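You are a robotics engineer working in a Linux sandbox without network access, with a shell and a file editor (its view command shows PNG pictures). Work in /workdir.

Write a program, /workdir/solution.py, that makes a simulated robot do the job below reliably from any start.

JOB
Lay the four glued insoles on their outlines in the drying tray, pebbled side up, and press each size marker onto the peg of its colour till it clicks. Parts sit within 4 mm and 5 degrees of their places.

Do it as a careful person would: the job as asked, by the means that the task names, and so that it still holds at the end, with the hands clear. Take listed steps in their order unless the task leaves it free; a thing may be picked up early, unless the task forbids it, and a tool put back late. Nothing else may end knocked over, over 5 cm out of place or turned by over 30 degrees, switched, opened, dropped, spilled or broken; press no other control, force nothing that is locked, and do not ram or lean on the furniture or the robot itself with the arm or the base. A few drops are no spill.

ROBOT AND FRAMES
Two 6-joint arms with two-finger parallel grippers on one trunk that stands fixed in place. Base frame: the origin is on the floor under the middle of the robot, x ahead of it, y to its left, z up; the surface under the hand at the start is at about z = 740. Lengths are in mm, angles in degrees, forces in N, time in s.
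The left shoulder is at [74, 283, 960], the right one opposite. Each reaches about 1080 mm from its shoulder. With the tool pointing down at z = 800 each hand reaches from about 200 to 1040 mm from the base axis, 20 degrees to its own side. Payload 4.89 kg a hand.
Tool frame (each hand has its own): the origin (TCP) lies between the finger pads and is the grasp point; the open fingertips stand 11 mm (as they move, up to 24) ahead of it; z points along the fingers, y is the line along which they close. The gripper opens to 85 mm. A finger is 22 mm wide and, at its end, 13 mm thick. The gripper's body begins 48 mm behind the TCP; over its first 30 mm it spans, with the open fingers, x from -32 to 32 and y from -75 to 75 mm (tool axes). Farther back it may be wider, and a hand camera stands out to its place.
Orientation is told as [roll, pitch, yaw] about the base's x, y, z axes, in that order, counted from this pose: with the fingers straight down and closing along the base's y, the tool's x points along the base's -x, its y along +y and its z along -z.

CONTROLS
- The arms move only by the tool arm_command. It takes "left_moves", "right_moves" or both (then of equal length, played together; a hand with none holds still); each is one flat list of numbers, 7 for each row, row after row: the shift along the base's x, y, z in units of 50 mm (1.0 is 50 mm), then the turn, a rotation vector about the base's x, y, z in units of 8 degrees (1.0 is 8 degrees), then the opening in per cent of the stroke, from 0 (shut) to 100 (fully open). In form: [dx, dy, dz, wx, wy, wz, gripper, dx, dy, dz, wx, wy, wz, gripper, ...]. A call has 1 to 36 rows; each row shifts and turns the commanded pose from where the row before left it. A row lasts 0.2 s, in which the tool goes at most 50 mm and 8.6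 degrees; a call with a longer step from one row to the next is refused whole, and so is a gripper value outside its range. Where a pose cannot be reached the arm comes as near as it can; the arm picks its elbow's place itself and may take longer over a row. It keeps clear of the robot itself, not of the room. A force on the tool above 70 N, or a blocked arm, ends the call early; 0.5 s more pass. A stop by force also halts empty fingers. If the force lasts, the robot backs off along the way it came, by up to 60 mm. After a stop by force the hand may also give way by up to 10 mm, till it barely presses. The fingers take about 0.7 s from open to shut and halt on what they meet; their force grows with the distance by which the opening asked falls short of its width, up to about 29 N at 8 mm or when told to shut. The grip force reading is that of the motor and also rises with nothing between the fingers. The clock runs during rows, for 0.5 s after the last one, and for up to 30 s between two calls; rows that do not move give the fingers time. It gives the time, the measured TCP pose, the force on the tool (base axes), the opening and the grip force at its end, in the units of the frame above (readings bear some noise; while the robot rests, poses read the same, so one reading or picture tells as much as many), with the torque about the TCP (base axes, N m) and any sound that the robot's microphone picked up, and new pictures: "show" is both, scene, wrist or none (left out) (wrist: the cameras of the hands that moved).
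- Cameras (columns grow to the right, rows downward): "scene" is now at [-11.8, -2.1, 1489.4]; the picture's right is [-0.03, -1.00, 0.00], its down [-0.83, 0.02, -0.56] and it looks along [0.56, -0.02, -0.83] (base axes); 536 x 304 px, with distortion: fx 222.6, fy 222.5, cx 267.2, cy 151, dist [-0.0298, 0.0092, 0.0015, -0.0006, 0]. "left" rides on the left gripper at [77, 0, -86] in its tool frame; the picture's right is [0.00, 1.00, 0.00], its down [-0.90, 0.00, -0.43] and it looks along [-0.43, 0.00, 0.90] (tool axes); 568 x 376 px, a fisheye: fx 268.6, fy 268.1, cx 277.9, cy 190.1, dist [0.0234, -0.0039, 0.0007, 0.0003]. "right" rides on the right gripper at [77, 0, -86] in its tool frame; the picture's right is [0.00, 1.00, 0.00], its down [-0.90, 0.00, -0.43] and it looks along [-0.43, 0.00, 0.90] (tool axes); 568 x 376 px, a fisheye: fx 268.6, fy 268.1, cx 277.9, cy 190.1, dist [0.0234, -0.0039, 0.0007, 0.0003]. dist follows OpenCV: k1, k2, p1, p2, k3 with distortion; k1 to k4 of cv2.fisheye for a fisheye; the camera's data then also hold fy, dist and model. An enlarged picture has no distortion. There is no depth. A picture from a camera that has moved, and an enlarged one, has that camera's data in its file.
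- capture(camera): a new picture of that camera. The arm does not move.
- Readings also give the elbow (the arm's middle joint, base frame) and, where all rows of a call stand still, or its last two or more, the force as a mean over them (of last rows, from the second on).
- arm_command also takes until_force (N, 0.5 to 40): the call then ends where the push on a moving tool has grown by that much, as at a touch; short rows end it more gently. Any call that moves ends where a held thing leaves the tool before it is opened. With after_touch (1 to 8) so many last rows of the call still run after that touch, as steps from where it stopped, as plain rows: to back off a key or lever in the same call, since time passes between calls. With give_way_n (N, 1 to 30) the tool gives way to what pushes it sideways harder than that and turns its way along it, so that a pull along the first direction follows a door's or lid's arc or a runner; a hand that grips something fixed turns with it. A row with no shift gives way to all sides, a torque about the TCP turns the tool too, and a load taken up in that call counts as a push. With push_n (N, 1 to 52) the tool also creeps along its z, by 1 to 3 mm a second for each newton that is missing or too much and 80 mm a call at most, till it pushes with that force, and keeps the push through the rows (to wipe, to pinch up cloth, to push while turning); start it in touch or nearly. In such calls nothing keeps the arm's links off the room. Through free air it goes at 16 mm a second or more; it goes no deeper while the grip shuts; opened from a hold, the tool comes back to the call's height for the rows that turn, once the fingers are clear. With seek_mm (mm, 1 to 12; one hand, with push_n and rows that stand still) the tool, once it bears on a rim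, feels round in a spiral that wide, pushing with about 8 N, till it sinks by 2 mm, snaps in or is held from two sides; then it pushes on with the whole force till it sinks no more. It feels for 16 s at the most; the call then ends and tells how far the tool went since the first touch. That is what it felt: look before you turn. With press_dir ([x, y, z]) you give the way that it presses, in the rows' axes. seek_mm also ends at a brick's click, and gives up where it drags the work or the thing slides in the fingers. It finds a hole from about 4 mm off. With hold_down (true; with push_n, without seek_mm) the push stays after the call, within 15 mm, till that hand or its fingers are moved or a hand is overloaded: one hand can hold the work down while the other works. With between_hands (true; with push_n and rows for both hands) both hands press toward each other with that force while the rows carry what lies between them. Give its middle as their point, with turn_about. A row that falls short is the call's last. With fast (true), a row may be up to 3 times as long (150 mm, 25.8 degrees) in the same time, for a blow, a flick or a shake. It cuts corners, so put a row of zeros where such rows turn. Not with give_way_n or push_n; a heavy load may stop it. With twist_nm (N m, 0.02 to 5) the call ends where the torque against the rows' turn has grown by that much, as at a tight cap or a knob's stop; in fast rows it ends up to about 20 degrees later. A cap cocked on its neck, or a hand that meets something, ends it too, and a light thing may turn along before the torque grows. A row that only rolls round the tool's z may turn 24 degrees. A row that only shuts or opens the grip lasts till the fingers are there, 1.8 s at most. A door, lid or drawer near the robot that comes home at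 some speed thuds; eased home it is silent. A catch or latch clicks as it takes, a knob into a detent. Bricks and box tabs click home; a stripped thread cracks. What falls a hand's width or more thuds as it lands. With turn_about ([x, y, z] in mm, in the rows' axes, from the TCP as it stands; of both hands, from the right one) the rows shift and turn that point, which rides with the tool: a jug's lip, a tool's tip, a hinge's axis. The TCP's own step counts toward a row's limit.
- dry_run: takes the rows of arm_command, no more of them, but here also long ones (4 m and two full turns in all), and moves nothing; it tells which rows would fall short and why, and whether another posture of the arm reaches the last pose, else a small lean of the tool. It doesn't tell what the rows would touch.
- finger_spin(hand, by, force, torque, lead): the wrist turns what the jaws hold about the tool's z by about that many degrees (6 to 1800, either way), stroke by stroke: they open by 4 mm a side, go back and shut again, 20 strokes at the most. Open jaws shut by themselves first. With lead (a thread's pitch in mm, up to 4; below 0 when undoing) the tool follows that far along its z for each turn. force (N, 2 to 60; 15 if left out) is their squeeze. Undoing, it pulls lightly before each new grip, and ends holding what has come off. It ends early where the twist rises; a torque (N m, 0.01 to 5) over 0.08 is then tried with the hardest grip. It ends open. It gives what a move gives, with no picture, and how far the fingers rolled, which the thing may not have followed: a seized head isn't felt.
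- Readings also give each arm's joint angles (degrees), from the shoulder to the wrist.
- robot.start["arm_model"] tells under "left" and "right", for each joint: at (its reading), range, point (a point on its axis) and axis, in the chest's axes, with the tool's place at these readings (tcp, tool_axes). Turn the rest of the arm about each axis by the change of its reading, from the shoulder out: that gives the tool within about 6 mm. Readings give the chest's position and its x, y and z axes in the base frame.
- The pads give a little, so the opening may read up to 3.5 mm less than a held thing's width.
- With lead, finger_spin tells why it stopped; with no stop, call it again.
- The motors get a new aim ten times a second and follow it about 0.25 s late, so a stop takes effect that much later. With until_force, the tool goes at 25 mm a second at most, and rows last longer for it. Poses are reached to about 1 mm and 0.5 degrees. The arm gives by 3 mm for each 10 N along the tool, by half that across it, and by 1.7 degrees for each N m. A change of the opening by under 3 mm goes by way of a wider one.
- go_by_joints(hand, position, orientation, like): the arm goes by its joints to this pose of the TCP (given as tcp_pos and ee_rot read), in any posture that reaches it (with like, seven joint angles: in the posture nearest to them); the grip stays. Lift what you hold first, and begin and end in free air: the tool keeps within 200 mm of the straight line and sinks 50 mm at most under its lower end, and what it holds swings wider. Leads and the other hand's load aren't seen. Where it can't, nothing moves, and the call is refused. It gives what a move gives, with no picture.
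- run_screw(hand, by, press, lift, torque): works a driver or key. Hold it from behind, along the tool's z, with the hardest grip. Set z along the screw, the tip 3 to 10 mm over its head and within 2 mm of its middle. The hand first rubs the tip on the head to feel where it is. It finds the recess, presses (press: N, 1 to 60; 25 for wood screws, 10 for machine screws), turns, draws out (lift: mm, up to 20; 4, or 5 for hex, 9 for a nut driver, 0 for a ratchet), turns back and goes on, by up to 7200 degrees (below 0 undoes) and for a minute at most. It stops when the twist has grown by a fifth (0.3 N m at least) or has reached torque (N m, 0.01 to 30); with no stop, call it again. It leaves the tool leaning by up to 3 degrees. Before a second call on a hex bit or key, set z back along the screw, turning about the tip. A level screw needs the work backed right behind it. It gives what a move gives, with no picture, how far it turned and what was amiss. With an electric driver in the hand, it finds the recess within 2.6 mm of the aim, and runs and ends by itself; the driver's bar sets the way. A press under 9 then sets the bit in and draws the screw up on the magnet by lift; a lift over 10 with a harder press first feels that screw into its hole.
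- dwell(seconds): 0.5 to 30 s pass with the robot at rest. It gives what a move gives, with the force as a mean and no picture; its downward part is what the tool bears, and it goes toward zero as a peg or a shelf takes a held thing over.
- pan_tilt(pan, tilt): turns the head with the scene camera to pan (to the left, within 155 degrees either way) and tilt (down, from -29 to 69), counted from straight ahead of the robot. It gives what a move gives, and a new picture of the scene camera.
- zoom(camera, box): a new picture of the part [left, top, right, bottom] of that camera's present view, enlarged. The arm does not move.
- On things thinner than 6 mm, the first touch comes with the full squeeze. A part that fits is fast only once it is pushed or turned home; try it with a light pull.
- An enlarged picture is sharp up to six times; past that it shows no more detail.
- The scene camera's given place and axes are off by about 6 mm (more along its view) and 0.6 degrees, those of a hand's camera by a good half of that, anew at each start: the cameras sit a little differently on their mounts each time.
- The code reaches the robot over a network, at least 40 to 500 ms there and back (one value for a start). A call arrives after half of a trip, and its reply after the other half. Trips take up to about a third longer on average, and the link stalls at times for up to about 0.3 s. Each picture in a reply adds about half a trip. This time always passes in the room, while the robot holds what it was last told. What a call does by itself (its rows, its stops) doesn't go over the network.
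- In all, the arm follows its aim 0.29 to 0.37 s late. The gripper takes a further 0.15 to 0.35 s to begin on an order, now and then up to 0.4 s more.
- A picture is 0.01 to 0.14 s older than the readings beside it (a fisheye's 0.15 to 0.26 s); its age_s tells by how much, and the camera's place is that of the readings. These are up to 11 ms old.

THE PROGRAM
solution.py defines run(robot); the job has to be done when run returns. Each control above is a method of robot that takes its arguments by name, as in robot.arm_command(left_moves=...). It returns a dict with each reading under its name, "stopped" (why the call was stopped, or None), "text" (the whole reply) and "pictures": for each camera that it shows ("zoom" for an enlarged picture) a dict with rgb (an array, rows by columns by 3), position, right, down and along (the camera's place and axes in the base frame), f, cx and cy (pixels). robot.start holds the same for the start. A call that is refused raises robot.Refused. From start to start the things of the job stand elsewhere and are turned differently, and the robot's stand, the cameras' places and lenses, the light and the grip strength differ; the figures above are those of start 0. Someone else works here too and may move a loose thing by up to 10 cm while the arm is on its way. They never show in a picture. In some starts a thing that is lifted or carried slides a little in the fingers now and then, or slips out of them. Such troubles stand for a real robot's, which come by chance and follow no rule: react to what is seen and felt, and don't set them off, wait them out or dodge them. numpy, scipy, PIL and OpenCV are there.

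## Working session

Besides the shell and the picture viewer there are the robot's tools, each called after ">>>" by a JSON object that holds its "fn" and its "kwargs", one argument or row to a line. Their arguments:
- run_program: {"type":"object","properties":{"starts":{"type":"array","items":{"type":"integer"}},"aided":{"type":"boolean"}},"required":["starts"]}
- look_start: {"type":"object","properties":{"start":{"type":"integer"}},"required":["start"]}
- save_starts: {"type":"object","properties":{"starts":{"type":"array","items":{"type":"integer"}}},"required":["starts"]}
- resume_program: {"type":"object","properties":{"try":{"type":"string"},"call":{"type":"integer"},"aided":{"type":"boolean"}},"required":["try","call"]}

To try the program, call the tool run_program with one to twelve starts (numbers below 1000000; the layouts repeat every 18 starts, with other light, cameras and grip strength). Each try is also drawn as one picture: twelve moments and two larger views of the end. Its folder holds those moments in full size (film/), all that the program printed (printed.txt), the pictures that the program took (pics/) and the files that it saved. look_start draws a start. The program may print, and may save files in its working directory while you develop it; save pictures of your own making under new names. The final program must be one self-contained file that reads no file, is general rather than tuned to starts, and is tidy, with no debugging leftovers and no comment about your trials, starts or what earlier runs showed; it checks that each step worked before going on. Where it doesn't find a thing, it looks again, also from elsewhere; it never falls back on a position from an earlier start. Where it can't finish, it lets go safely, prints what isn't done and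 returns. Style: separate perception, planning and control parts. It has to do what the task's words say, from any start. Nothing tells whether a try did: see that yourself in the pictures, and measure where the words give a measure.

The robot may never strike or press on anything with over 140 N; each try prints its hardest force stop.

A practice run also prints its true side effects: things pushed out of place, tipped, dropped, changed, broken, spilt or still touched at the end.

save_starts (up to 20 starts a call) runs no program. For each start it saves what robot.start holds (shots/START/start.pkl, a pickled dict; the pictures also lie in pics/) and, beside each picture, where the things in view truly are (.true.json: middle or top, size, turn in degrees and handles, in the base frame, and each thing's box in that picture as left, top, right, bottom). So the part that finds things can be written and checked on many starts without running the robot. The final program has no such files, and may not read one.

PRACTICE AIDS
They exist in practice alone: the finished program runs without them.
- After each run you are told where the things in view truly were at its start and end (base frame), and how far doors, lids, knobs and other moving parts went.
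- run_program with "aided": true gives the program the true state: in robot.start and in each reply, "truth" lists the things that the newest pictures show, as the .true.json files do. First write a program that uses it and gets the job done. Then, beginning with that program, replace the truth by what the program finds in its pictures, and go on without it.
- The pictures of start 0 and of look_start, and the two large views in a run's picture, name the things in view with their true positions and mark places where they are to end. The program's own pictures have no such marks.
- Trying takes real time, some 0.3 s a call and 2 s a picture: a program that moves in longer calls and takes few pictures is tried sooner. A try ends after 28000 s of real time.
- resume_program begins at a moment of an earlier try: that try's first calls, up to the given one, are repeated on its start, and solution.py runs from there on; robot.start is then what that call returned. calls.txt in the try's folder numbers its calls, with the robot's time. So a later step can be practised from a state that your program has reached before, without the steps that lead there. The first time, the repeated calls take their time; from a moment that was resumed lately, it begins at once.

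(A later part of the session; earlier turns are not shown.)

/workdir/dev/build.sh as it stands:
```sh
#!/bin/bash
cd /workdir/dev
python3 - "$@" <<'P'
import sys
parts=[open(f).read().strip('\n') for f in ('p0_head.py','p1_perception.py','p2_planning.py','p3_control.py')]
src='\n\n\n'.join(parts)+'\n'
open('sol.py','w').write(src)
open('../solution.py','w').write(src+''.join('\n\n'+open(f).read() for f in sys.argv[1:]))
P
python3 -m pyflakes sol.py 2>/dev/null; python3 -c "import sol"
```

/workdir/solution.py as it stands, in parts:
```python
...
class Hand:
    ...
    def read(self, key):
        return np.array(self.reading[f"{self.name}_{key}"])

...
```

```bash
cd /workdir/dev; cat p2_planning.py
```

```text
# ======================================================================================================
# Planning
# ======================================================================================================

def prism_round(points, top):
    return lifted(cv2.convexHull(np.float32(points[:, :2]))[:, 0], top)


@dataclass
class Workplace:
    """Where everything was last seen, which parts are in their places, and where the fingers found no hold."""
    table_z: float = NOMINAL_TABLE_Z
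    tray: np.ndarray = None
    board: np.ndarray = None
    loose: dict = field(default_factory=dict)
    done: set = field(default_factory=set)
    clicked: set = field(default_factory=set)
    shunned: list = field(default_factory=list)

    def pose_of(self, part):
        return part.seat(self.tray) if part in self.done else self.loose.get(part)

    def laid(self):
        return [insole for insole in INSOLES if insole in self.done]

    def board_spots(self, marker):
        """Free points between the board's rails, from where a marker cannot roll off the table; nearest first."""
        others = [origin(pose) for part, pose in self.loose.items() if part != marker]
        spots = [spot for spot in mapped(self.board, np.outer(range(-150, 151, 75), X))
                 if all(norm(spot - other) > 45 for other in others)]
        return sorted(spots, key=lambda spot: norm(spot - origin(self.tray)))

    def move_board(self, board):
        """Take a new pose for the board; the loose parts keep their places beside it."""
        if self.board is not None:
            board = board @ frame(turn=180 * Z * (abs(wrapped(heading(board) - heading(self.board))) > 90))
            self.loose = {part: board @ inverse(self.board) @ pose for part, pose in self.loose.items()}
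        self.board = board

    def insole_levels(self, point):
        """The heights at which an insole can lie level: on rails, on pins, on the table or on another insole."""
        if (np.abs(mapped(inverse(self.tray), point)[:2]) < TRAY_HALF).all():
            return self.tray[2, 3] + np.array([TRAY_RAIL_TOP, TRAY_PIN_TOP])
        return [self.table_z, *(self.board[2, 3] + BOARD_RAIL_TOP + np.array([0, INSOLE_HEIGHT]))]

    def shun(self, tool, opening):
        """Keep later grasps from reaching as deep as the fingertips do at a pose."""
        for finger in finger_points(opening):
            tip = mapped(tool, finger[finger[:, 2] > tip_reach(opening) - 1])
            self.shunned.append(prism_round(tip, tip[:, 2].min() + 1))

    def prisms(self, without):
        """Everything on the table but one part, each as the corners of its top."""
        half_x, half_y = TRAY_HALF
        tray = [(rectangle(*TRAY_HALF), 0)]
        tray += [(rectangle(half_x, 2, (0, side * (half_y - 2))), TRAY_RIM_TOP - TRAY_FLOOR) for side in (1, -1)]
        tray += [(rectangle(2, half_y, (side * (half_x - 2), 0)), TRAY_RIM_TOP - TRAY_FLOOR) for side in (1, -1)]
        tray += [(rectangle(half_x, 2, (0, y)), TRAY_RAIL_TOP) for y in TRAY_RAILS]
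        tray += [(circle(2.5, pin), TRAY_PIN_TOP) for insole in INSOLES for pin in insole.pins()]
        tray += [(circle(5, peg), PEG_TOP) for peg in PEGS.values()]
        board = [(rectangle(*BOARD_HALF), 0)]
        board += [(rectangle(BOARD_HALF[0], 5, (0, y)), BOARD_RAIL_TOP) for y in BOARD_RAILS]
        board += [(circle(4, dowel), BOARD_RAIL_TOP) for dowel in BOARD_DOWELS]
        for pose, shapes in ((self.tray, tray), (self.board, board)):
            yield from (mapped(pose, lifted(polygon, top)) for polygon, top in shapes)
        for part in INSOLES + MARKERS:
            if part != without and self.pose_of(part) is not None:
                points = mapped(self.pose_of(part), part.body())
                yield prism_round(points, points[:, 2].max() + (0.5 if part in INSOLES else 4))
        yield from self.shunned


class Relief:
    """The height of everything on the table, to tell how much room the hand has."""
    MARGINS = ((5, 0.0), (3, 0.5), (2, 2.0), (1, 5.0))

    def __init__(self, place, without):
        prisms = sorted(place.prisms(without), key=lambda prism: prism[:, 2].max())
        corners = np.vstack(prisms)[:, :2]
        self.corner = corners.min(0) - 300
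        height = np.full((np.ptp(corners, axis=0) + 600).astype(int), place.table_z, np.float32)
        for prism in prisms:
            fill(height, prism[:, :2] - self.corner, prism[:, 2].max())
        # The leaflet stands behind the work, so the hand keeps over a slope there.
        behind = np.arange(len(height)) + self.corner[0] - corners[:, 0].max() - 10
        height = np.maximum(height, np.float32(place.table_z + np.minimum(1.5 * behind, 280))[:, None])
        self.grown = [cv2.dilate(height, cv2.getStructuringElement(cv2.MORPH_ELLIPSE, (2 * margin + 1,) * 2))
                      + margin * 0.75 for margin, _ in self.MARGINS]

    def crowding(self, tool, width, opening):
        """A cost for the hand at a pose with its fingers between two openings; infinite where it would touch."""
        points = mapped(tool, hand_points(round(width), round(opening)))
        rows, columns = np.clip(np.round(points[:, :2] - self.corner), 0, np.array(self.grown[0].shape) - 1).astype(int).T
        return next((cost for grown, (_, cost) in zip(self.grown, self.MARGINS)
                     if (points[:, 2] >= grown[rows, columns]).all()), np.inf)


@lru_cache
def hand_points(width, opening):
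    return np.vstack(finger_points(width, 2.5) + finger_points(opening, 2.5) + [HAND_BODY])


# ---- Arms --------------------------------------------------------------------------------------------

def tool_pose(position, yaw, lean=(0, 0, 0)):
    return frame(position, lean) @ frame(turn=yaw * Z) @ FINGERS_DOWN


def lean_and_yaw(tool):
    axis = np.cross(-Z, tool[:3, 2])
    lean = axis / max(norm(axis), 1e-9) * np.degrees(np.arctan2(norm(axis), -tool[2, 2]))
    return lean, heading(frame(turn=-lean) @ tool @ FINGERS_DOWN)


class Arm:
    """What an arm reaches, and by which way."""
    SIDE_OFFSET, WRIST_LINK, WRIST_TO_TCP = 134.0, 100.0, 242.0
    STRETCH = (130.0, 230.0, 770.0, 803.0)
    ROLL_LIMIT = 166.0

    def __init__(self, name, start):
        self.name = name
        self.base = np.add(start["chest position"], start["arm_model"][name]["point"][0])
        self.side = np.sign(self.base[1])

    def azimuth(self, point):
        """The direction of the arm's plane when its wrist is over a point."""
        x, y = (point - self.base)[:2]
        return np.degrees(np.arctan2(y, x) + self.side * np.arcsin(min(self.SIDE_OFFSET / np.hypot(x, y), 1)))

    def wrist(self, tool):
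        return origin(tool) - self.WRIST_TO_TCP * tool[:3, 2]

    def strain(self, tool):
        """A cost for how near a pose is to the arm's limits; infinite beyond them."""
        wrist, angle = self.wrist(tool), np.radians(self.azimuth(self.wrist(tool)))
        across = np.array([-np.sin(angle), np.cos(angle), 0])
        link = unit(np.cross(tool[:3, 2], across))
        forearm_end = wrist - self.WRIST_LINK * link
        stretch = norm(np.cross(forearm_end - self.base, across))
        roll = abs(np.degrees(np.arctan2(tool[:3, 1] @ link, tool[:3, 1] @ np.cross(link, tool[:3, 2]))))
        cramped = norm((wrist - self.base)[:2]) < self.SIDE_OFFSET + 25 or forearm_end[2] < NOMINAL_TABLE_Z + 120
        if cramped or roll > self.ROLL_LIMIT:
            return np.inf
        return roll / 360 + np.interp(stretch, self.STRETCH, (3, 0, 0, 3), left=np.inf, right=np.inf)

    def viewpoint(self, target, yaw, distance, lean=(0, 0, 0)):
        """A pose with the fingers aimed at a target from a distance, leaning further where reach needs it."""
        outward = np.cross(-Z, unit(lifted((target - self.base)[:2])))
        poses = [(abs(extra) / 10, tool_pose(target, yaw, lean + extra * outward) @ frame(-distance * Z))
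                 for extra in range(-32, 33, 8)]
        cost, pose = min(((cost + self.strain(pose), pose) for cost, pose in poses), key=lambda pair: pair[0])
        return pose if np.isfinite(cost) else None

    def end_views(self, marker):
        """Yaws and leans that turn the hand's camera toward either end of a marker, the handiest first."""
        def view(way):
            way = unit(way * (1, 1, 0) + 1e-6 * X)
            return np.degrees(np.arctan2(-way[1], -way[0])), 25 * np.cross(Z, way)

        views = [view(side * marker[:3, 2]) for side in (1, -1)]
        return sorted(views, key=lambda each: abs(wrapped(each[0] - self.azimuth(origin(marker)))))

    def unwound(self, tool):
        """The tool's lean, and its yaw counted so that the last joint stays inside its range."""
        (lean, yaw), azimuth = lean_and_yaw(tool), self.azimuth(self.wrist(tool))
        return np.append(lean, azimuth + wrapped(yaw - azimuth))

    def sweep(self, start, end, step, pivot=(0, 0, 0)):
        """Legs of poses, each eased in and out, that carry a point of the tool straight to its new place."""
        first, last = [np.append(mapped(tool, pivot), self.unwound(tool)) for tool in (start, end)]
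        turn = norm((last - first)[3:6]) + abs((last - first)[6])
        rows = 1.5 * max(norm((last - first)[:3]) / step + turn * norm(pivot) / 57 / step, turn / min(8.0, step / 4))
        legs = int(rows // 30) + 1
        times = np.linspace(0, 1, int(rows / legs) + 4)[1:]
        for leg in range(legs):
            values = first + np.outer((leg + times ** 2 * (3 - 2 * times)) / legs, last - first)
            yield [tool_pose(v[:3], v[6], v[3:6]) @ frame(-np.asarray(pivot)) for v in values]

    def rest_pose(self):
        position = self.base + (370, self.side * 210, 90)
        return tool_pose(position, self.azimuth(position))


# ---- Grasps and transfers ----------------------------------------------------------------------------

@dataclass
class Grasp:
    """The tool's pose in a part's frame, the width that it shuts on, and its opening on the way in."""
    tool: np.ndarray
    width: float
    opening: float


@dataclass
class Transfer:
    """A grasp, the tool's pose for taking the part, and the part's pose at the end."""
    grasp: Grasp
    pick: np.ndarray
    arm: Arm = None
    goal: np.ndarray = None
    to_seat: bool = True

    @property
    def place(self):
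        return self.goal @ self.grasp.tool


PLANS_TO_TRY = 12
RELEASE_GAP = 8.0
MARKER_ON_ITS_SIDE = frame(turn=90 * Y)


def pinch_at(contact, yaw, lean, width, depth):
    """The tool's pose, leaning about the line of closing, with the fingertips a depth beyond a point."""
    return tool_pose(contact, yaw) @ frame(turn=lean * Y) @ frame((depth - tip_reach(width)) * Z)


def waist_pinch(insole, station):
    """How flat pads come to rest on an insole's edges round a station: (width, middle, turn)."""
    def pinch(turn):
        pads = frame((0, station, 0), turn * Z)
        edge = mapped(inverse(pads), lifted(insole.contour(1440)[0]))
        across = edge[np.abs(edge[:, 1]) < FINGER_HALF_WIDTH, 0]
        return np.ptp(across), mapped(pads, (across.max() + across.min()) / 2 * X), turn

    return min(map(pinch, np.arange(-15, 15.1, 0.5)), key=lambda result: result[0])


@lru_cache
def insole_grasps(insole):
    """Grasps with their costs, all by the edges and so clear of the glue."""
    grasps = []
    for station in (-31, -21, -43, -55, -67):
        width, middle, turn = waist_pinch(insole, station * insole.scale)
        for yaw, lean, depth, gap in product((90, -90), (0, 8, -8, 15, -15), (3, 1.5, 0, -2, -3.5), (16, 8)):
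            cost = abs(station + 31) / 12 + (yaw < 0) / 2 + abs(lean) / 10 + (3 - depth) * 0.6 + (16 - gap) / 4
            grasps.append((cost, Grasp(pinch_at(middle, yaw + turn, lean, width, depth), width, width + gap)))
    return grasps


def side_grasps(pose):
    """Grasps round a marker with their costs. Unless it stands on an end, the fingers close along its level y."""
    width = 2 * MARKER_RADIUS
    if tilt(pose) < 1:
        choices = product(range(0, 360, 15), (0, 8, -8, 16, -16), (7, 4, 0, -3), (0,), (18, 8))
    elif tilt(pose) > 179:
        choices = product(range(0, 360, 15), (125, 135, 145, -125, -135, -145), (7, 5, 3), (0, -4), (18, 8))
    else:
        choices = product((0, 180), range(-180, 180, 10), (7, 5, 3), (0, 4, -4), (18, 8))
    return [((abs(lean) / 10 if tilt(pose) < 1 else 0) + (7 - depth) * 0.3 + abs(offset) / 10 + (18 - gap) / 5,
             Grasp(pinch_at(offset * Z, yaw, lean, width, depth), width, width + gap))
            for yaw, lean, depth, offset, gap in choices]


def end_grasps():
    """Grasps by both ends of a lying marker, with their costs."""
    width = 2 * MARKER_HALF_HEIGHT
    return [(abs(lean) / 10 + (7 - depth) * 0.3 + (18 - gap) / 5,
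             Grasp(inverse(MARKER_ON_ITS_SIDE) @ pinch_at((0, 0, 0), yaw, lean, width, depth), width, width + gap))
            for yaw, lean, depth, gap in product((90, -90), (0, 15, -15, 30, -30), (7, 4, 1), (18, 8))]


def leaning_cost(tool):
    lean = norm(lean_and_yaw(tool)[0])
    return (lean / 35) ** 2 if lean < 62 else np.inf


def cheapest_first(options, *stages):
    """Complete (cost, option) pairs stage by stage; a stage gives the ways to go on and their added costs."""
    order = count()
    queue = sorted((cost, next(order), 0, option) for cost, option in options)
    while queue:
        cost, _, level, option = heapq.heappop(queue)
        if level == len(stages):
            yield option
            continue
        for extra, successor in stages[level](option):
            if np.isfinite(extra):
                heapq.heappush(queue, (cost + extra, next(order), level + 1, successor))


def transfers(arms, relief, pose, grasps, *choose_goal):
    """The ways to take a part from its pose to a goal, the best first. Arms and grasps come with costs."""
    def pick(grasp):
        tool = pose @ grasp.tool
        yield leaning_cost(tool), Transfer(grasp, tool)

    def room_at_pick(plan):
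        yield relief.crowding(plan.pick, plan.grasp.width, plan.grasp.opening), plan

    def choose_arm(plan):
        return ((cost + arm.strain(plan.pick), replace(plan, arm=arm)) for cost, arm in arms)

    def reach_at_place(plan):
        spin = abs(plan.arm.unwound(plan.place)[3] - plan.arm.unwound(plan.pick)[3])
        yield plan.arm.strain(plan.place) + spin / 120, plan

    def room_at_place(plan):
        yield relief.crowding(plan.place, plan.grasp.width, plan.grasp.width + RELEASE_GAP), plan

    return cheapest_first(grasps, pick, room_at_pick, choose_arm, *choose_goal, reach_at_place, room_at_place)


def insole_transfers(arms, place, insole):
    def on_outline(plan):
        yield 0, replace(plan, goal=insole.seat(place.tray))

    return islice(transfers(arms, Relief(place, insole), place.loose[insole], insole_grasps(insole), on_outline),
                  PLANS_TO_TRY)


def marker_transfers(arms, place, marker):
    """Ways on to the peg for an upright marker; then ways to set it on the empty board for a new grasp."""
    def on_peg(plan):
        closing = np.degrees(np.arctan2(plan.grasp.tool[1, 1], plan.grasp.tool[0, 1]))
        for end, askew in product((0, 180), (0, 20, -20)):
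            yield abs(askew) / 15, replace(plan, goal=marker.seat(place.tray) @ frame(turn=(end + askew - closing) * Z))

    def tipped(plan):
        """Let go a little tipped, it falls upright; held by its lower end, it is first laid on its side."""
        lean = lean_and_yaw(plan.grasp.tool)[0]
        for tip in (0, 10, 20, 28) if norm(lean) < 105 else (90,):
            goal = frame(turn=-tip * lean / max(norm(lean), 1e-9))
            yield min(tip / 16, 4) ** 2 + leaning_cost(goal @ plan.grasp.tool), replace(plan, goal=goal, to_seat=False)

    def on_board(plan):
        foot = mapped(plan.goal, MARKER_RIMS)[:, 2].min()
        for (rank, spot), yaw in product(enumerate(place.board_spots(marker)), range(0, 360, 45)):
            yield rank / 4, replace(plan, goal=frame(spot - foot * Z, (heading(place.board) + yaw) * Z) @ plan.goal)

    def on_its_side(plan):
        yield 0, replace(plan, goal=MARKER_ON_ITS_SIDE, to_seat=False)

    pose, relief = place.loose[marker], Relief(place, marker)
    if tilt(pose) < 1:
        yield from islice(transfers(arms, relief, pose, side_grasps(pose), on_peg), PLANS_TO_TRY)
    yield from islice(transfers(arms, relief, pose, side_grasps(pose), tipped, on_board), PLANS_TO_TRY)
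    yield from islice(transfers(arms, relief, pose, end_grasps(), on_its_side, on_board), PLANS_TO_TRY)


def marker_refuge(place, marker, tool, held):
    """The tool's pose at which a held marker, turned as it is now, rests on the board."""
    carried = tool @ held
    foot = np.array([*origin(carried)[:2], mapped(carried, MARKER_RIMS)[:, 2].min()])
    return shifted(tool, place.board_spots(marker)[0] - foot)


def marker_route(place, marker, start):
    """Points from a marker's place to one short of its peg, away from the table's edge and round the glue."""
    route, corners = [], []
    x, y, _ = mapped(inverse(place.board), start)
    if abs(x) < BOARD_HALF[0] and abs(y) > 100:
        route.append(mapped(place.board, (x, np.copysign(100, y), 0)))
    x, y, _ = mapped(inverse(place.tray), route[0] if route else start)
    side = np.copysign(TRAY_HALF[0] + 25, x)
    if abs(x) > TRAY_HALF[0] or y > TRAY_HALF[1]:
        corners = [(side, y), (side, MARKER_LANE)] if y > TRAY_HALF[1] and abs(x) < abs(side) else [(side, MARKER_LANE)]
    if not corners or side * PEGS[marker.colour][0] < 0:
        corners.append((-8, MARKER_LANE))
    return route + list(mapped(place.tray, lifted(corners)))
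```

```bash
cd /workdir/dev; sed -n 1,360p p3_control.py
```

```text
# ======================================================================================================
# Control
# ======================================================================================================

# Longest steps of a row, and heights over the table.
FREE_STEP, CARRY_STEP, CLOSE_STEP = 40.0, 24.0, 10.0
TRAVEL_HEIGHT = 100.0
INSOLE_CARRY_HEIGHT = 60.0
MARKER_CARRY_HEIGHT = 54.0
CLICK_FORCE = 14.0
ATTEMPTS = 10
# Turn, distance and sideways lean of the hand.
CALIBRATION_VIEWS = ((135, 150, 0), (65, 110, 20), (0, 90, -20), (-135, 120, 0), (-65, 150, 10))


class Hand:
    """One arm's moves, fingers and camera."""

    def __init__(self, robot, name):
        self.robot, self.name = robot, name
        self.arm = Arm(name, robot.start)
        self.fix = CameraFix()
        self.reading = robot.start
        self.clicked = False
        self.reluctance = 3.0
        self.commanded, self.asked_opening = self.pose, STROKE
        self.lens = View(robot.start["pictures"][name], self.fix)
        self.camera_in_tool = inverse(self.pose) @ self.lens.stated

    def read(self, key):
        return np.array(self.reading[f"{self.name}_{key}"])

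    @property
    def pose(self):
        turn = Rotation.from_euler("xyz", self.read("ee_rot"), degrees=True).as_rotvec(degrees=True)
        return frame(self.read("tcp_pos"), turn) @ FINGERS_DOWN

    def listen(self):
        """Note whether a catch was last heard to snap in or to pop out."""
        heard = str(self.reading.get("heard"))
        snap, pop = max(heard.rfind("snap"), heard.rfind("click")), heard.rfind("pop")
        if snap != pop:
            self.clicked = snap > pop

    def moves(self, poses):
        rows = [(*(origin(end) - origin(start)) / 50, *turn_between(start, end) / 8, 100 * self.asked_opening / STROKE)
                for start, end in zip([self.commanded] + poses, poses)]
        return {f"{self.name}_moves": [float(value) for row in rows for value in row]}

    def play(self, poses, **options):
        """Run poses as rows. Readings carry the joints' backlash, so they only nudge the commanded pose."""
        self.reading = self.robot.arm_command(**self.moves(poses), **options)
        self.listen()
        on_course = not self.reading["stopped"] and is_near(self.pose, poses[-1], 3, 1.5)
        self.commanded = blended(poses[-1], self.pose, 0.2 if on_course else 1)
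        return self.reading["stopped"]

    def can_follow(self, goals):
        poses = []
        for start, end in zip([self.commanded] + goals, goals):
            sweep = list(chain(*self.arm.sweep(start, end, FREE_STEP)))
            poses += sweep[::-len(sweep) // 8][::-1]
        return "fall short" not in self.robot.dry_run(**self.moves(poses))["text"]

    def move(self, goal, step=FREE_STEP, pivot=(0, 0, 0)):
        for leg in self.arm.sweep(self.commanded, goal, step, pivot):
            stopped = self.play(leg + leg[-1:])
            if stopped:
                raise Setback(f"a move was cut short: {stopped}")
        if not is_near(self.pose, goal, 6, 3):
            raise Setback(f"the {self.name} hand did not arrive")

    def rise(self, z, step=FREE_STEP):
        if self.pose[2, 3] < z - 12:
            self.move(at_height(self.commanded, z), step)

    def travel(self, goal, floor):
        """Go to a pose, crossing the table no lower than the floor."""
        self.rise(floor)
        self.move(at_height(goal, max(goal[2, 3], floor)))
        if goal[2, 3] < floor - 1:
            self.move(goal, CARRY_STEP)

    def feel(self, goal, force):
        """Go slowly toward a pose close by; tells whether a force stopped the hand."""
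        rows = min(int(norm(origin(goal) - origin(self.commanded)) / 3) + 1, 36)
        return bool(self.play([blended(self.commanded, goal, (row + 1) / rows) for row in range(rows)], until_force=force))

    def seek_down(self, force):
        self.play([self.commanded] * 3, push_n=force, seek_mm=5, press_dir=[0, 0, -1])
        self.commanded = self.pose

    def set_opening(self, opening):
        self.asked_opening = min(opening, STROKE)
        self.play([self.commanded])

    def park(self, table_z):
        if not is_near(self.pose, self.arm.rest_pose(), 20, 10):
            self.travel(self.arm.rest_pose(), table_z + TRAVEL_HEIGHT)

    def look(self):
        view = View(self.robot.capture(camera=self.name)["pictures"][self.name], self.fix)
        for block in gripper_blocks(self.read("opening")):
            view.hide(mapped(self.pose, block))
        return view

    def look_closely(self, point):
        """An enlarged picture of what lies round a point."""
        middle = self.lens.project(point, self.pose @ self.camera_in_tool @ self.fix.mount)
        corner = np.clip(middle - 60, 0, np.array(self.lens.clear.shape[::-1]) - 120)
        box = [int(value) for value in (*corner, *(corner + 120))]
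        return View(self.robot.zoom(camera=self.name, box=box)["pictures"]["zoom"], self.fix)


class Observer:
    """Takes the cameras to where they see things, and keeps the workplace up to date."""

    def __init__(self, robot, hands, place):
        self.robot, self.hands, self.place = robot, hands, place
        self.head_fix = CameraFix()
        self.tray_is_exact = False

    # ---- Head camera ----

    def survey(self):
        """Find the tray, the board and the loose parts roughly. A hidden part keeps its place by the board."""
        for hand in self.hands:
            hand.park(self.place.table_z)
        wide = self.find_furniture()
        wanted = [part for part in INSOLES + MARKERS if part not in self.place.done]
        for area in (self.place.board, self.place.tray):
            if wanted:
                box = wide.box_round(mapped(area, lifted(rectangle(BOARD_HALF[0] + 130, BOARD_HALF[1] + 110))))
                view = View(self.robot.zoom(camera="scene", box=box)["pictures"]["zoom"], self.head_fix)
                wanted = [part for part in wanted if not self.search(view, area, part)]

    def find_furniture(self):
        ahead = np.array([520, 0, self.place.table_z])
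        for pan, down in (self.robot.start["head pan, tilt"], (0, 55), (-25, 55), (20, 55), (0, 42), (0, 68)):
            view = View(self.robot.pan_tilt(pan=pan, tilt=down)["pictures"]["scene"], self.head_fix)
            found = find_tray_and_board(view, self.place.laid(), ahead, (280, 600))
            if found:
                self.place.tray, self.head_fix.cast, self.tray_is_exact = found[0], view.cast, False
                self.place.move_board(found[1])
                return view
        raise Setback("the tray and the board are not in sight")

    def search(self, view, area, part):
        """Look for a part on and round the board or the tray; tells whether it was found."""
        if part in INSOLES:
            fit = find_insole(view, part, origin(area), (250, 310), self.place.table_z)
            poses = [fit.pose] if fit and fit.support > 0.78 else []
        else:
            poses = [frame(spot) for spot in self.spots_of(part, view, origin(area), (250, 310))]
        if poses:
            self.place.loose[part] = poses[0]
        return bool(poses)

    def unprinted(self, view, marker):
        return without_prints(view, marker.colour, self.place.tray, self.place.laid())

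    def spots_of(self, marker, view, centre, span):
        centre = np.array([*centre[:2], self.place.table_z + 15])
        return marker_spots(self.unprinted(view, marker), marker.colour, centre, span)

    # ---- Hand cameras ----

    def engage(self, hand):
        """Make a hand ready for work: the other one out of its way, its camera calibrated, the tray measured."""
        for other in self.hands:
            if other is not hand:
                other.park(self.place.table_z)
        if not hand.fix.calibrated:
            self.calibrate(hand)
        if not self.tray_is_exact and not any(self.view_tray(hand, turn, 130) for turn in (0, 70, -70)):
            raise Setback("the tray is not in sight")
        return hand

    def hand_for(self, point):
        """The hand that is best placed to look at a point."""
        def cost(hand):
            pose = hand.arm.viewpoint(point, hand.arm.azimuth(point), 100)
            return np.inf if pose is None else norm(lean_and_yaw(pose)[0]) + 8 * hand.reluctance

        hand = min(self.hands, key=cost)
        if np.isinf(cost(hand)):
            raise Setback("it lies out of reach")
        return self.engage(hand)

    def aim(self, hand, target, yaw, distance, lean=(0, 0, 0)):
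        """Take a hand's camera to a viewpoint; tells whether it could."""
        pose = hand.arm.viewpoint(target, yaw, distance, lean)
        if pose is None or not hand.can_follow([pose]):
            return False
        hand.travel(pose, min(pose[2, 3], self.place.table_z + TRAVEL_HEIGHT))
        return True

    def view_tray(self, hand, turn, distance, lean=0):
        """Measure the tray from a viewpoint over it; gives the sighting, or None."""
        toward_arm = lifted((hand.arm.base - origin(self.place.tray))[:2])
        target = origin(self.place.tray) + unit(toward_arm) * np.clip(norm(toward_arm) - 650, -60, 140)
        if not self.aim(hand, target, hand.arm.azimuth(target) + turn, distance, lean * X):
            return None
        view = hand.look()
        if not hand.fix.calibrated:
            hand.fix.cast = view.cast = floor_cast(view, self.place.tray)
        found = find_tray(view, self.place.laid(), self.place.tray)
        if found:
            self.place.tray, self.tray_is_exact = found[0], hand.fix.calibrated
        return found and found[1]

    def calibrate(self, hand):
        """Learn how a hand's camera sits on its mount by viewing the tray's dots from all round."""
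        for _ in range(3):
            sightings = [self.view_tray(hand, *viewpoint) for viewpoint in CALIBRATION_VIEWS]
            sightings = [sighting for sighting in sightings if sighting]
            if len(sightings) >= 4:
                mount, tray, misfit = solve_mount(sightings, self.place.tray)
                if misfit < 0.4:
                    hand.fix.mount, hand.fix.calibrated, hand.reluctance = mount, True, 0.0
                    self.place.tray, self.tray_is_exact = tray, True
                    return
        hand.reluctance += 20
        raise Setback(f"the {hand.name} camera could not be calibrated")

    def note_tray(self, view):
        """Renew the tray's pose from a view; tells whether the view shows it."""
        found = find_tray(view, self.place.laid(), self.place.tray)
        if found:
            self.place.tray = found[0]
        return bool(found)

    def look_at_tray(self, hand):
        """A view that shows the tray, from where the hand is or else from higher up."""
        for _ in range(3):
            view = hand.look()
            if self.note_tray(view):
                return view
            hand.rise(hand.pose[2, 3] + 35, CLOSE_STEP)
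        raise Setback("the tray is not where it was")

    def note_surroundings(self, view, point):
        """Renew the poses of the board and the tray where they lie next to a point."""
        def is_next_to(pose):
            return (np.abs(mapped(inverse(pose), point)[:2]) < np.add(BOARD_HALF, 60)).all()

        board = find_board(view, self.place.board) if is_next_to(self.place.board) else None
        if board is not None:
            self.place.move_board(board)
        if is_next_to(self.place.tray):
            self.note_tray(view)

    def last_seen(self, part):
        """Where to look for a part; one that the head camera missed is searched for from above."""
        for area in (self.place.board, self.place.tray):
            for x in (0, -120, 120):
                if self.place.pose_of(part) is None:
                    target = mapped(area, x * X)
                    hand = self.hand_for(target)
                    if self.aim(hand, target, 0, 220):
                        self.search(hand.look(), area, part)
        if self.place.pose_of(part) is None:
            raise Setback("it is not in sight")
        return self.place.pose_of(part)

    def lose(self, part):
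        del self.place.loose[part]
        raise Setback("it is not where it was")

    def inspect_insole(self, insole):
        """Measure an insole's pose from two sides."""
        place, views = self.place, []
        hand = self.hand_for(origin(self.last_seen(insole)))
        for side in (-1, 1, 0):
            pose = place.loose[insole]
            azimuth = hand.arm.azimuth(origin(pose))
            yaw = azimuth + (heading(pose) + 180 - azimuth) % 180 - 90
            if len(views) == 2 or not self.aim(hand, origin(pose) + frame(turn=yaw * Z)[:3, :3] @ (-15, 65 * side, 0), yaw, 115):
                continue
            view = hand.look()
            if not views:
                self.note_surroundings(view, origin(pose))
            fit = fit_insole([view], insole, place.loose[insole], LYING_SLACK)
            if fit.support < 0.75:
                fit, views = find_insole(view, insole, origin(pose), 150, place.table_z), []
            if not fit or fit.support < 0.6:
                self.lose(insole)
            place.loose[insole] = fit.pose
            views.append(view)
        if not views or not self.measure_insole(views, insole):
            raise Setback("its pose is unclear")
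        pose = place.loose[insole]
        for view in views:
            view.hide(mapped(pose, insole.body()))
        for other in INSOLES:
            if other is not insole and other in place.loose and norm(origin(place.loose[other]) - origin(pose)) < 130:
                self.measure_insole(views, other)
        return pose

    def measure_insole(self, views, insole):
        """Renew an insole's pose from several views; tells whether they bear it out."""
        guess = self.place.loose[insole]
        fit = lying_insole(views, insole, guess, self.place.insole_levels(origin(guess)))
        if fit.support > 0.7:
            self.place.loose[insole] = fit.pose
        return fit.support > 0.7

    def inspect_marker(self, marker):
        """Measure a marker's pose from three sides."""
        place = self.place
        hand = self.hand_for(origin(self.last_seen(marker)))
        spot = origin(place.loose[marker])
        for _ in range(3):
            if not self.aim(hand, spot, hand.arm.azimuth(spot), 110):
                raise Setback("it lies out of reach")
            view = hand.look()
            self.note_surroundings(view, spot)
            spots = self.spots_of(marker, view, spot, 130)
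            if not spots:
                self.lose(marker)
            aimed, spot = spot, min(spots, key=lambda other: norm(other - spot))
            if norm(spot - aimed) < 30:
                break
        sightings = [self.sight_marker(hand, marker, spot, hand.arm.azimuth(spot) + turn) for turn in (0, 110, -110)]
        sightings = [sighting for sighting in sightings if sighting]
        if len(sightings) < 2:
            raise Setback("it is not seen from two sides")
        pose = marker_axis(sightings, spot)
        for yaw, lean in hand.arm.end_views(pose):
            if not end_on(sightings, pose):
                sightings += filter(None, [self.sight_marker(hand, marker, origin(pose), yaw, lean)])
        pose, error = resolve_marker(sightings, pose)
        if error > 1.2 or not end_on(sightings, pose):
            raise Setback("its pose is unclear")
        place.loose[marker] = pose

    def silhouette(self, hand, marker, spot):
        return MarkerSighting(self.unprinted(hand.look_closely(spot), marker), marker.colour, spot)

    def sight_marker(self, hand, marker, spot, yaw, lean=(0, 0, 0)):
        if self.aim(hand, spot, yaw, 85, lean):
            sighting = self.silhouette(hand, marker, spot)
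            return sighting if sighting.found else None
        return None

    def check_marker(self, marker):
        """Whether a marker sits on its peg."""
        peg = origin(marker.seat(self.place.tray))
        hand = self.hand_for(peg)
        for turn in (0, 90, -90):
            if self.aim(hand, peg, hand.arm.azimuth(peg) + turn, 75):
                self.look_at_tray(hand)
                if shows_mounted(hand.look_closely(origin(marker.seat(self.place.tray))), marker, self.place.tray):
                    return True
        return False


@dataclass
class Load:
    """A part in a hand: its pose in the tool's frame, and the tool's way from where the part can be set down."""
```

```bash
cd /workdir/dev; sed -n 360,680p p3_control.py
```

```text
    """A part in a hand: its pose in the tool's frame, and the tool's way from where the part can be set down."""
    hand: Hand
    grasp: Grasp
    held: np.ndarray
    trail: list

    @property
    def pose(self):
        return self.hand.pose @ self.held

    def is_held(self):
        return abs(self.hand.read("opening") - self.grasp.width) < 5

    def check(self):
        if not self.is_held():
            raise Setback("it is not held in the fingers")

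    def carry(self, goal, step):
        tool = goal @ inverse(self.held)
        self.hand.move(tool, step, origin(self.held))
        self.trail.append(tool)
        self.check()

    def lift(self, z):
        self.carry(at_height(self.pose, max(z, self.pose[2, 3] + 25)), CLOSE_STEP)

    def lower(self, goal, force):
        self.hand.feel(goal @ inverse(self.held), force)

    def put_back(self):
        hand = self.hand
        height = max(pose[2, 3] for pose in (hand.commanded, *self.trail))
        for pose in (hand.commanded, *self.trail[::-1]):
            if not is_near(at_height(pose, height), hand.commanded, 3, 2):
                hand.move(at_height(pose, height), CARRY_STEP)
        hand.feel(shifted(self.trail[0], -3 * Z), 2.5)


class Job:
    def __init__(self, robot):
        self.robot = robot
        self.place = Workplace()
        self.hands = [Hand(robot, "right"), Hand(robot, "left")]
        self.observer = Observer(robot, self.hands, self.place)
        self.load = None

    def carry_out(self):
        self.attempt("survey", self.observer.survey)
        for _ in range(3):
            for part in INSOLES + MARKERS:
                if part not in self.place.done:
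                    self.attempt(part.name, self.lay_insole if part in INSOLES else self.mount_marker, part)
            for part in INSOLES + MARKERS:
                self.attempt(f"check of the {part.name}", self.review, part)
            if not self.undone():
                return

    def undone(self):
        return [part.name for part in INSOLES + MARKERS if part not in self.place.done]

    def attempt(self, title, step, *arguments):
        """Run a step; after a setback get clear, look round again and repeat it."""
        for turn in range(ATTEMPTS):
            try:
                if turn:
                    self.get_clear()
                    self.observer.survey()
                return step(*arguments)
            except (Setback, self.robot.Refused) as trouble:
                print(f"{title}: {trouble}")
        raise Setback(f"{title} did not work")

    def get_clear(self):
        """Set down what is held, and lift the hands off the work."""
        if self.load:
            try:
                if self.load.is_held():
                    self.load.put_back()
            except (Setback, self.robot.Refused) as trouble:
                print(f"setting a part down: {trouble}")
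            self.let_go()
        for hand in self.hands:
            hand.rise(self.place.table_z + TRAVEL_HEIGHT, CLOSE_STEP)

    def choose(self, planner, part):
        """The best transfer for a part that an arm can follow, and its hand."""
        for plan in planner([(hand.reluctance, hand.arm) for hand in self.hands], self.place, part):
            hand = self.observer.engage(next(hand for hand in self.hands if hand.arm is plan.arm))
            if hand.can_follow([shifted(plan.pick, 50 * Z), plan.pick, shifted(plan.place, 50 * Z), plan.place]):
                return hand, plan
        self.place.shunned.clear()
        raise Setback("no grasp is free and in reach")

    def pick_up(self, hand, plan, part, look_again):
        """Hover over a part, see that it still lies there, and shut the fingers on it."""
        place, pose, grasp = self.place, self.place.loose[part], plan.grasp
        hover = mapped(pose, part.body())[:, 2].max() + 12 - mapped(plan.pick, tip_reach(grasp.opening) * Z)[2]
        hand.set_opening(grasp.opening)
        hand.travel(shifted(plan.pick, hover * Z), place.table_z + TRAVEL_HEIGHT)
        place.shun(plan.pick, grasp.opening)
        seen = look_again(pose)
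        if seen is None or not is_near(seen, pose, 4, 4):
            raise Setback("it is not seen where it was")
        pick = seen @ grasp.tool
        if not is_near(seen, pose, 1, 1):
            hand.move(shifted(pick, hover * Z), CLOSE_STEP)
        if hand.feel(pick, 3) and hand.pose[2, 3] > pick[2, 3] + 2.5:
            place.shun(hand.pose, grasp.opening)
            raise Setback("a finger met something on the way down")
        held = inverse(hand.pose) @ seen
        self.load = Load(hand, grasp, shifted(held, (inverse(grasp.tool)[1, 3] - held[1, 3]) * Y), [pick])
        hand.set_opening(0)
        self.load.check()
        place.shunned.clear()
        del place.loose[part]
        return self.load

    def let_go(self):
        load, self.load = self.load, None
        load.hand.set_opening(load.grasp.width + RELEASE_GAP)
        load.hand.rise(self.place.table_z + TRAVEL_HEIGHT, CLOSE_STEP)

    # ---- Insoles ----

    def lay_insole(self, insole):
        self.review(insole)
        if insole in self.place.done:
            return
        hand, plan = self.choose(insole_transfers, insole)

        def look_again(pose):
            fit = fit_insole([hand.look()], insole, pose, FLAT_SLACK)
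            return fit.pose if fit.support > 0.7 else None

        load = self.pick_up(hand, plan, insole, look_again)
        load.lift(self.place.table_z + INSOLE_CARRY_HEIGHT)
        load.carry(at_height(insole.seat(self.place.tray), load.pose[2, 3]), CARRY_STEP)
        self.lower_insole(load, insole)
        self.place.loose[insole] = insole.seat(self.place.tray)
        self.let_go()
        self.confirm(insole)

    def align_insole(self, load, insole):
        """Bring a held insole just over its pins, going by one picture of both it and the tray."""
        hand, carry_z = load.hand, self.place.table_z + INSOLE_CARRY_HEIGHT
        for _ in range(6):
            fit = held_insole(self.observer.look_at_tray(hand), insole, load.pose)
            if fit.support < 0.6:
                raise Setback("it is not seen in the fingers")
            load.held = inverse(hand.pose) @ fit.pose
            hover = shifted(insole.seat(self.place.tray), TRAY_PIN_TOP * Z)
            if is_near(fit.pose, hover, 1.3, 0.7):
                return
            if norm((origin(hover) - origin(fit.pose))[:2]) > 12:
                hand.rise(hand.pose[2, 3] + carry_z - fit.pose[2, 3], CLOSE_STEP)
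                load.carry(at_height(hover, load.pose[2, 3]), CLOSE_STEP)
                continue
            load.carry(hover, CLOSE_STEP)
            if is_near(fit.pose, hover, 2.5, 1.2):
                return
        raise Setback("it could not be brought over its outline")

    def lower_insole(self, load, insole):
        for _ in range(4):
            self.align_insole(load, insole)
            hover, seat = load.pose, insole.seat(self.place.tray)
            load.lower(shifted(seat, -1.5 * Z), 2.5)
            if load.pose[2, 3] < seat[2, 3] + 5:
                return
            load.carry(shifted(hover, 8 * Z), CLOSE_STEP)
        raise Setback("it catches on the tray's pins")

    # ---- Markers ----

    def mount_marker(self, marker):
        place = self.place
        if place.pose_of(marker) is None or is_near(place.pose_of(marker), marker.seat(place.tray), 35, 180):
            self.review(marker)
        for _ in range(4):
            if marker not in place.done:
                self.move_marker(marker)
        if marker not in place.done:
            raise Setback("it could not be stood upright within reach of its peg")
        if marker not in place.clicked:
            self.press_from_above(marker)

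    def move_marker(self, marker):
        """Take a marker to its peg, or else set it down where a better grasp can be had."""
        self.observer.inspect_marker(marker)
        hand, plan = self.choose(marker_transfers, marker)

        def look_again(pose):
            sighting = self.observer.silhouette(hand, marker, origin(pose))
            if not sighting.found:
                return None
            pose, error = fit_marker([sighting], pose, (3, 3, 0.3, 0, 0, 0))
            return pose if error < 1.5 else None

        load = self.pick_up(hand, plan, marker, look_again)
        load.lift(self.place.table_z + MARKER_CARRY_HEIGHT)
        load.trail = [marker_refuge(self.place, marker, hand.pose, load.held)]
        if plan.to_seat:
            self.press_on_peg(load, marker, inverse(marker.seat(self.place.tray)) @ plan.goal)
        else:
            self.stand_on_board(load, marker, plan.goal)

    def stand_on_board(self, load, marker, goal):
        over_goal = at_height(goal, load.pose[2, 3])
        load.carry(shifted(load.pose, origin(over_goal) - origin(load.pose)), CARRY_STEP)
        load.carry(over_goal, CARRY_STEP)
        load.carry(shifted(goal, 12 * Z), CLOSE_STEP)
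        load.lower(shifted(goal, -3 * Z), 2)
        self.place.loose[marker] = goal
        self.let_go()

    def press_on_peg(self, load, marker, spin):
        """Carry an upright marker to its peg, turned by spin about it, and click it home."""
        place, hand, start = self.place, load.hand, load.pose
        *route, halt = [np.array([*point[:2], start[2, 3]]) for point in marker_route(place, marker, origin(start))]
        for point in route:
            load.carry(shifted(start, point - origin(start)), CARRY_STEP)
        for _ in range(3):
            goal = marker.seat(place.tray) @ spin
            load.carry(shifted(goal, halt - origin(goal)), CARRY_STEP)
            held = held_marker(self.observer.silhouette(hand, marker, origin(load.pose)), hand.pose, load.held)
            if held is None:
                raise Setback("it has slid far in the fingers")
            load.held = held
            if self.push_home(load, self.align_marker(load, marker, spin)):
                break
            load.carry(at_height(load.pose, halt[2]), CLOSE_STEP)
        else:
            raise Setback("it does not go down on its peg")
        place.loose[marker] = marker.seat(place.tray)
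        self.let_go()
        if hand.clicked:
            place.clicked.add(marker)
        self.confirm(marker)

    def align_marker(self, load, marker, spin):
        """Bring a held marker just over its peg; gives the pose at which it will be home."""
        self.observer.look_at_tray(load.hand)
        for _ in range(3):
            aimed = marker.seat(self.place.tray) @ spin
            load.carry(at_height(aimed, load.pose[2, 3]), CARRY_STEP)
            self.observer.look_at_tray(load.hand)
            goal = marker.seat(self.place.tray) @ spin
            if is_near(goal, aimed, 3, 2):
                load.carry(shifted(goal, (PEG_TOP - PEG_SEAT + 4) * Z), CLOSE_STEP)
                return goal
        raise Setback("the tray does not stay in place")

    def push_home(self, load, goal):
        """Push a marker down its peg, feeling for the peg if it bears on it; tells whether it went down."""
        hand = load.hand

        def is_down():
            return hand.clicked or load.pose[2, 3] < goal[2, 3] + 4

        hand.clicked = False
        load.lower(shifted(goal, -5 * Z), 7)
        load.check()
        if not is_down():
            hand.seek_down(12)
        if is_down() and not hand.clicked:
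            hand.feel(shifted(hand.commanded, -9 * Z), CLICK_FORCE)
        return is_down()

    def press_from_above(self, marker):
        """Press with shut fingers on a marker that sits on its peg but was not heard to click."""
        hand = self.observer.hand_for(origin(marker.seat(self.place.tray)))
        top = mapped(marker.seat(self.place.tray), MARKER_HALF_HEIGHT * Z)
        pressing = hand.arm.viewpoint(top, hand.arm.azimuth(top), tip_reach(0))
        if pressing is None:
            raise Setback("its peg is out of reach")
        hand.set_opening(0)
        hand.travel(shifted(pressing, 12 * Z), self.place.table_z + TRAVEL_HEIGHT)
        if not hand.feel(shifted(pressing, -12 * Z), CLICK_FORCE + 4):
            raise Setback("the fingers did not meet it")
        hand.rise(self.place.table_z + TRAVEL_HEIGHT, CLOSE_STEP)
        hand.set_opening(STROKE / 2)
        self.place.clicked.add(marker)
        self.confirm(marker)

    # ---- Checks ----

    def review(self, part):
        """Look at a part and note whether it is in its place."""
        place = self.place
        if part in place.done:
            place.loose[part] = place.pose_of(part)
            place.done.discard(part)
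        if part in INSOLES:
            in_place = is_seated(part, self.observer.inspect_insole(part), place.tray)
        else:
            in_place = self.observer.check_marker(part)
        if in_place:
            place.done.add(part)
            place.loose.pop(part, None)
        else:
            place.clicked.discard(part)

    def confirm(self, part):
        self.review(part)
        if part not in self.place.done:
            raise Setback("it does not sit in its place")


def run(robot):
    job = Job(robot)
    try:
        job.carry_out()
    except Setback as trouble:
        print(f"Stopped: {trouble}.")
    try:
        job.get_clear()
        for hand in job.hands:
            hand.park(job.place.table_z)
    except (Setback, robot.Refused) as trouble:
        print(f"The hands could not be parked: {trouble}.")
    print("Not done: " + ", ".join(job.undone()) if job.undone() else "All insoles and markers are in their places.")
```

```bash
cd /workdir/dev; ./build.sh hooks.py; cd ..; python3 -c "import ast;ast.parse(open('solution.py').read())"; rm -f log.txt; ls runs | tail -8
```

```text
012_start12
013_start12
014_start1
014_start11
014_start15
014_start16
014_start3
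014_start4
```

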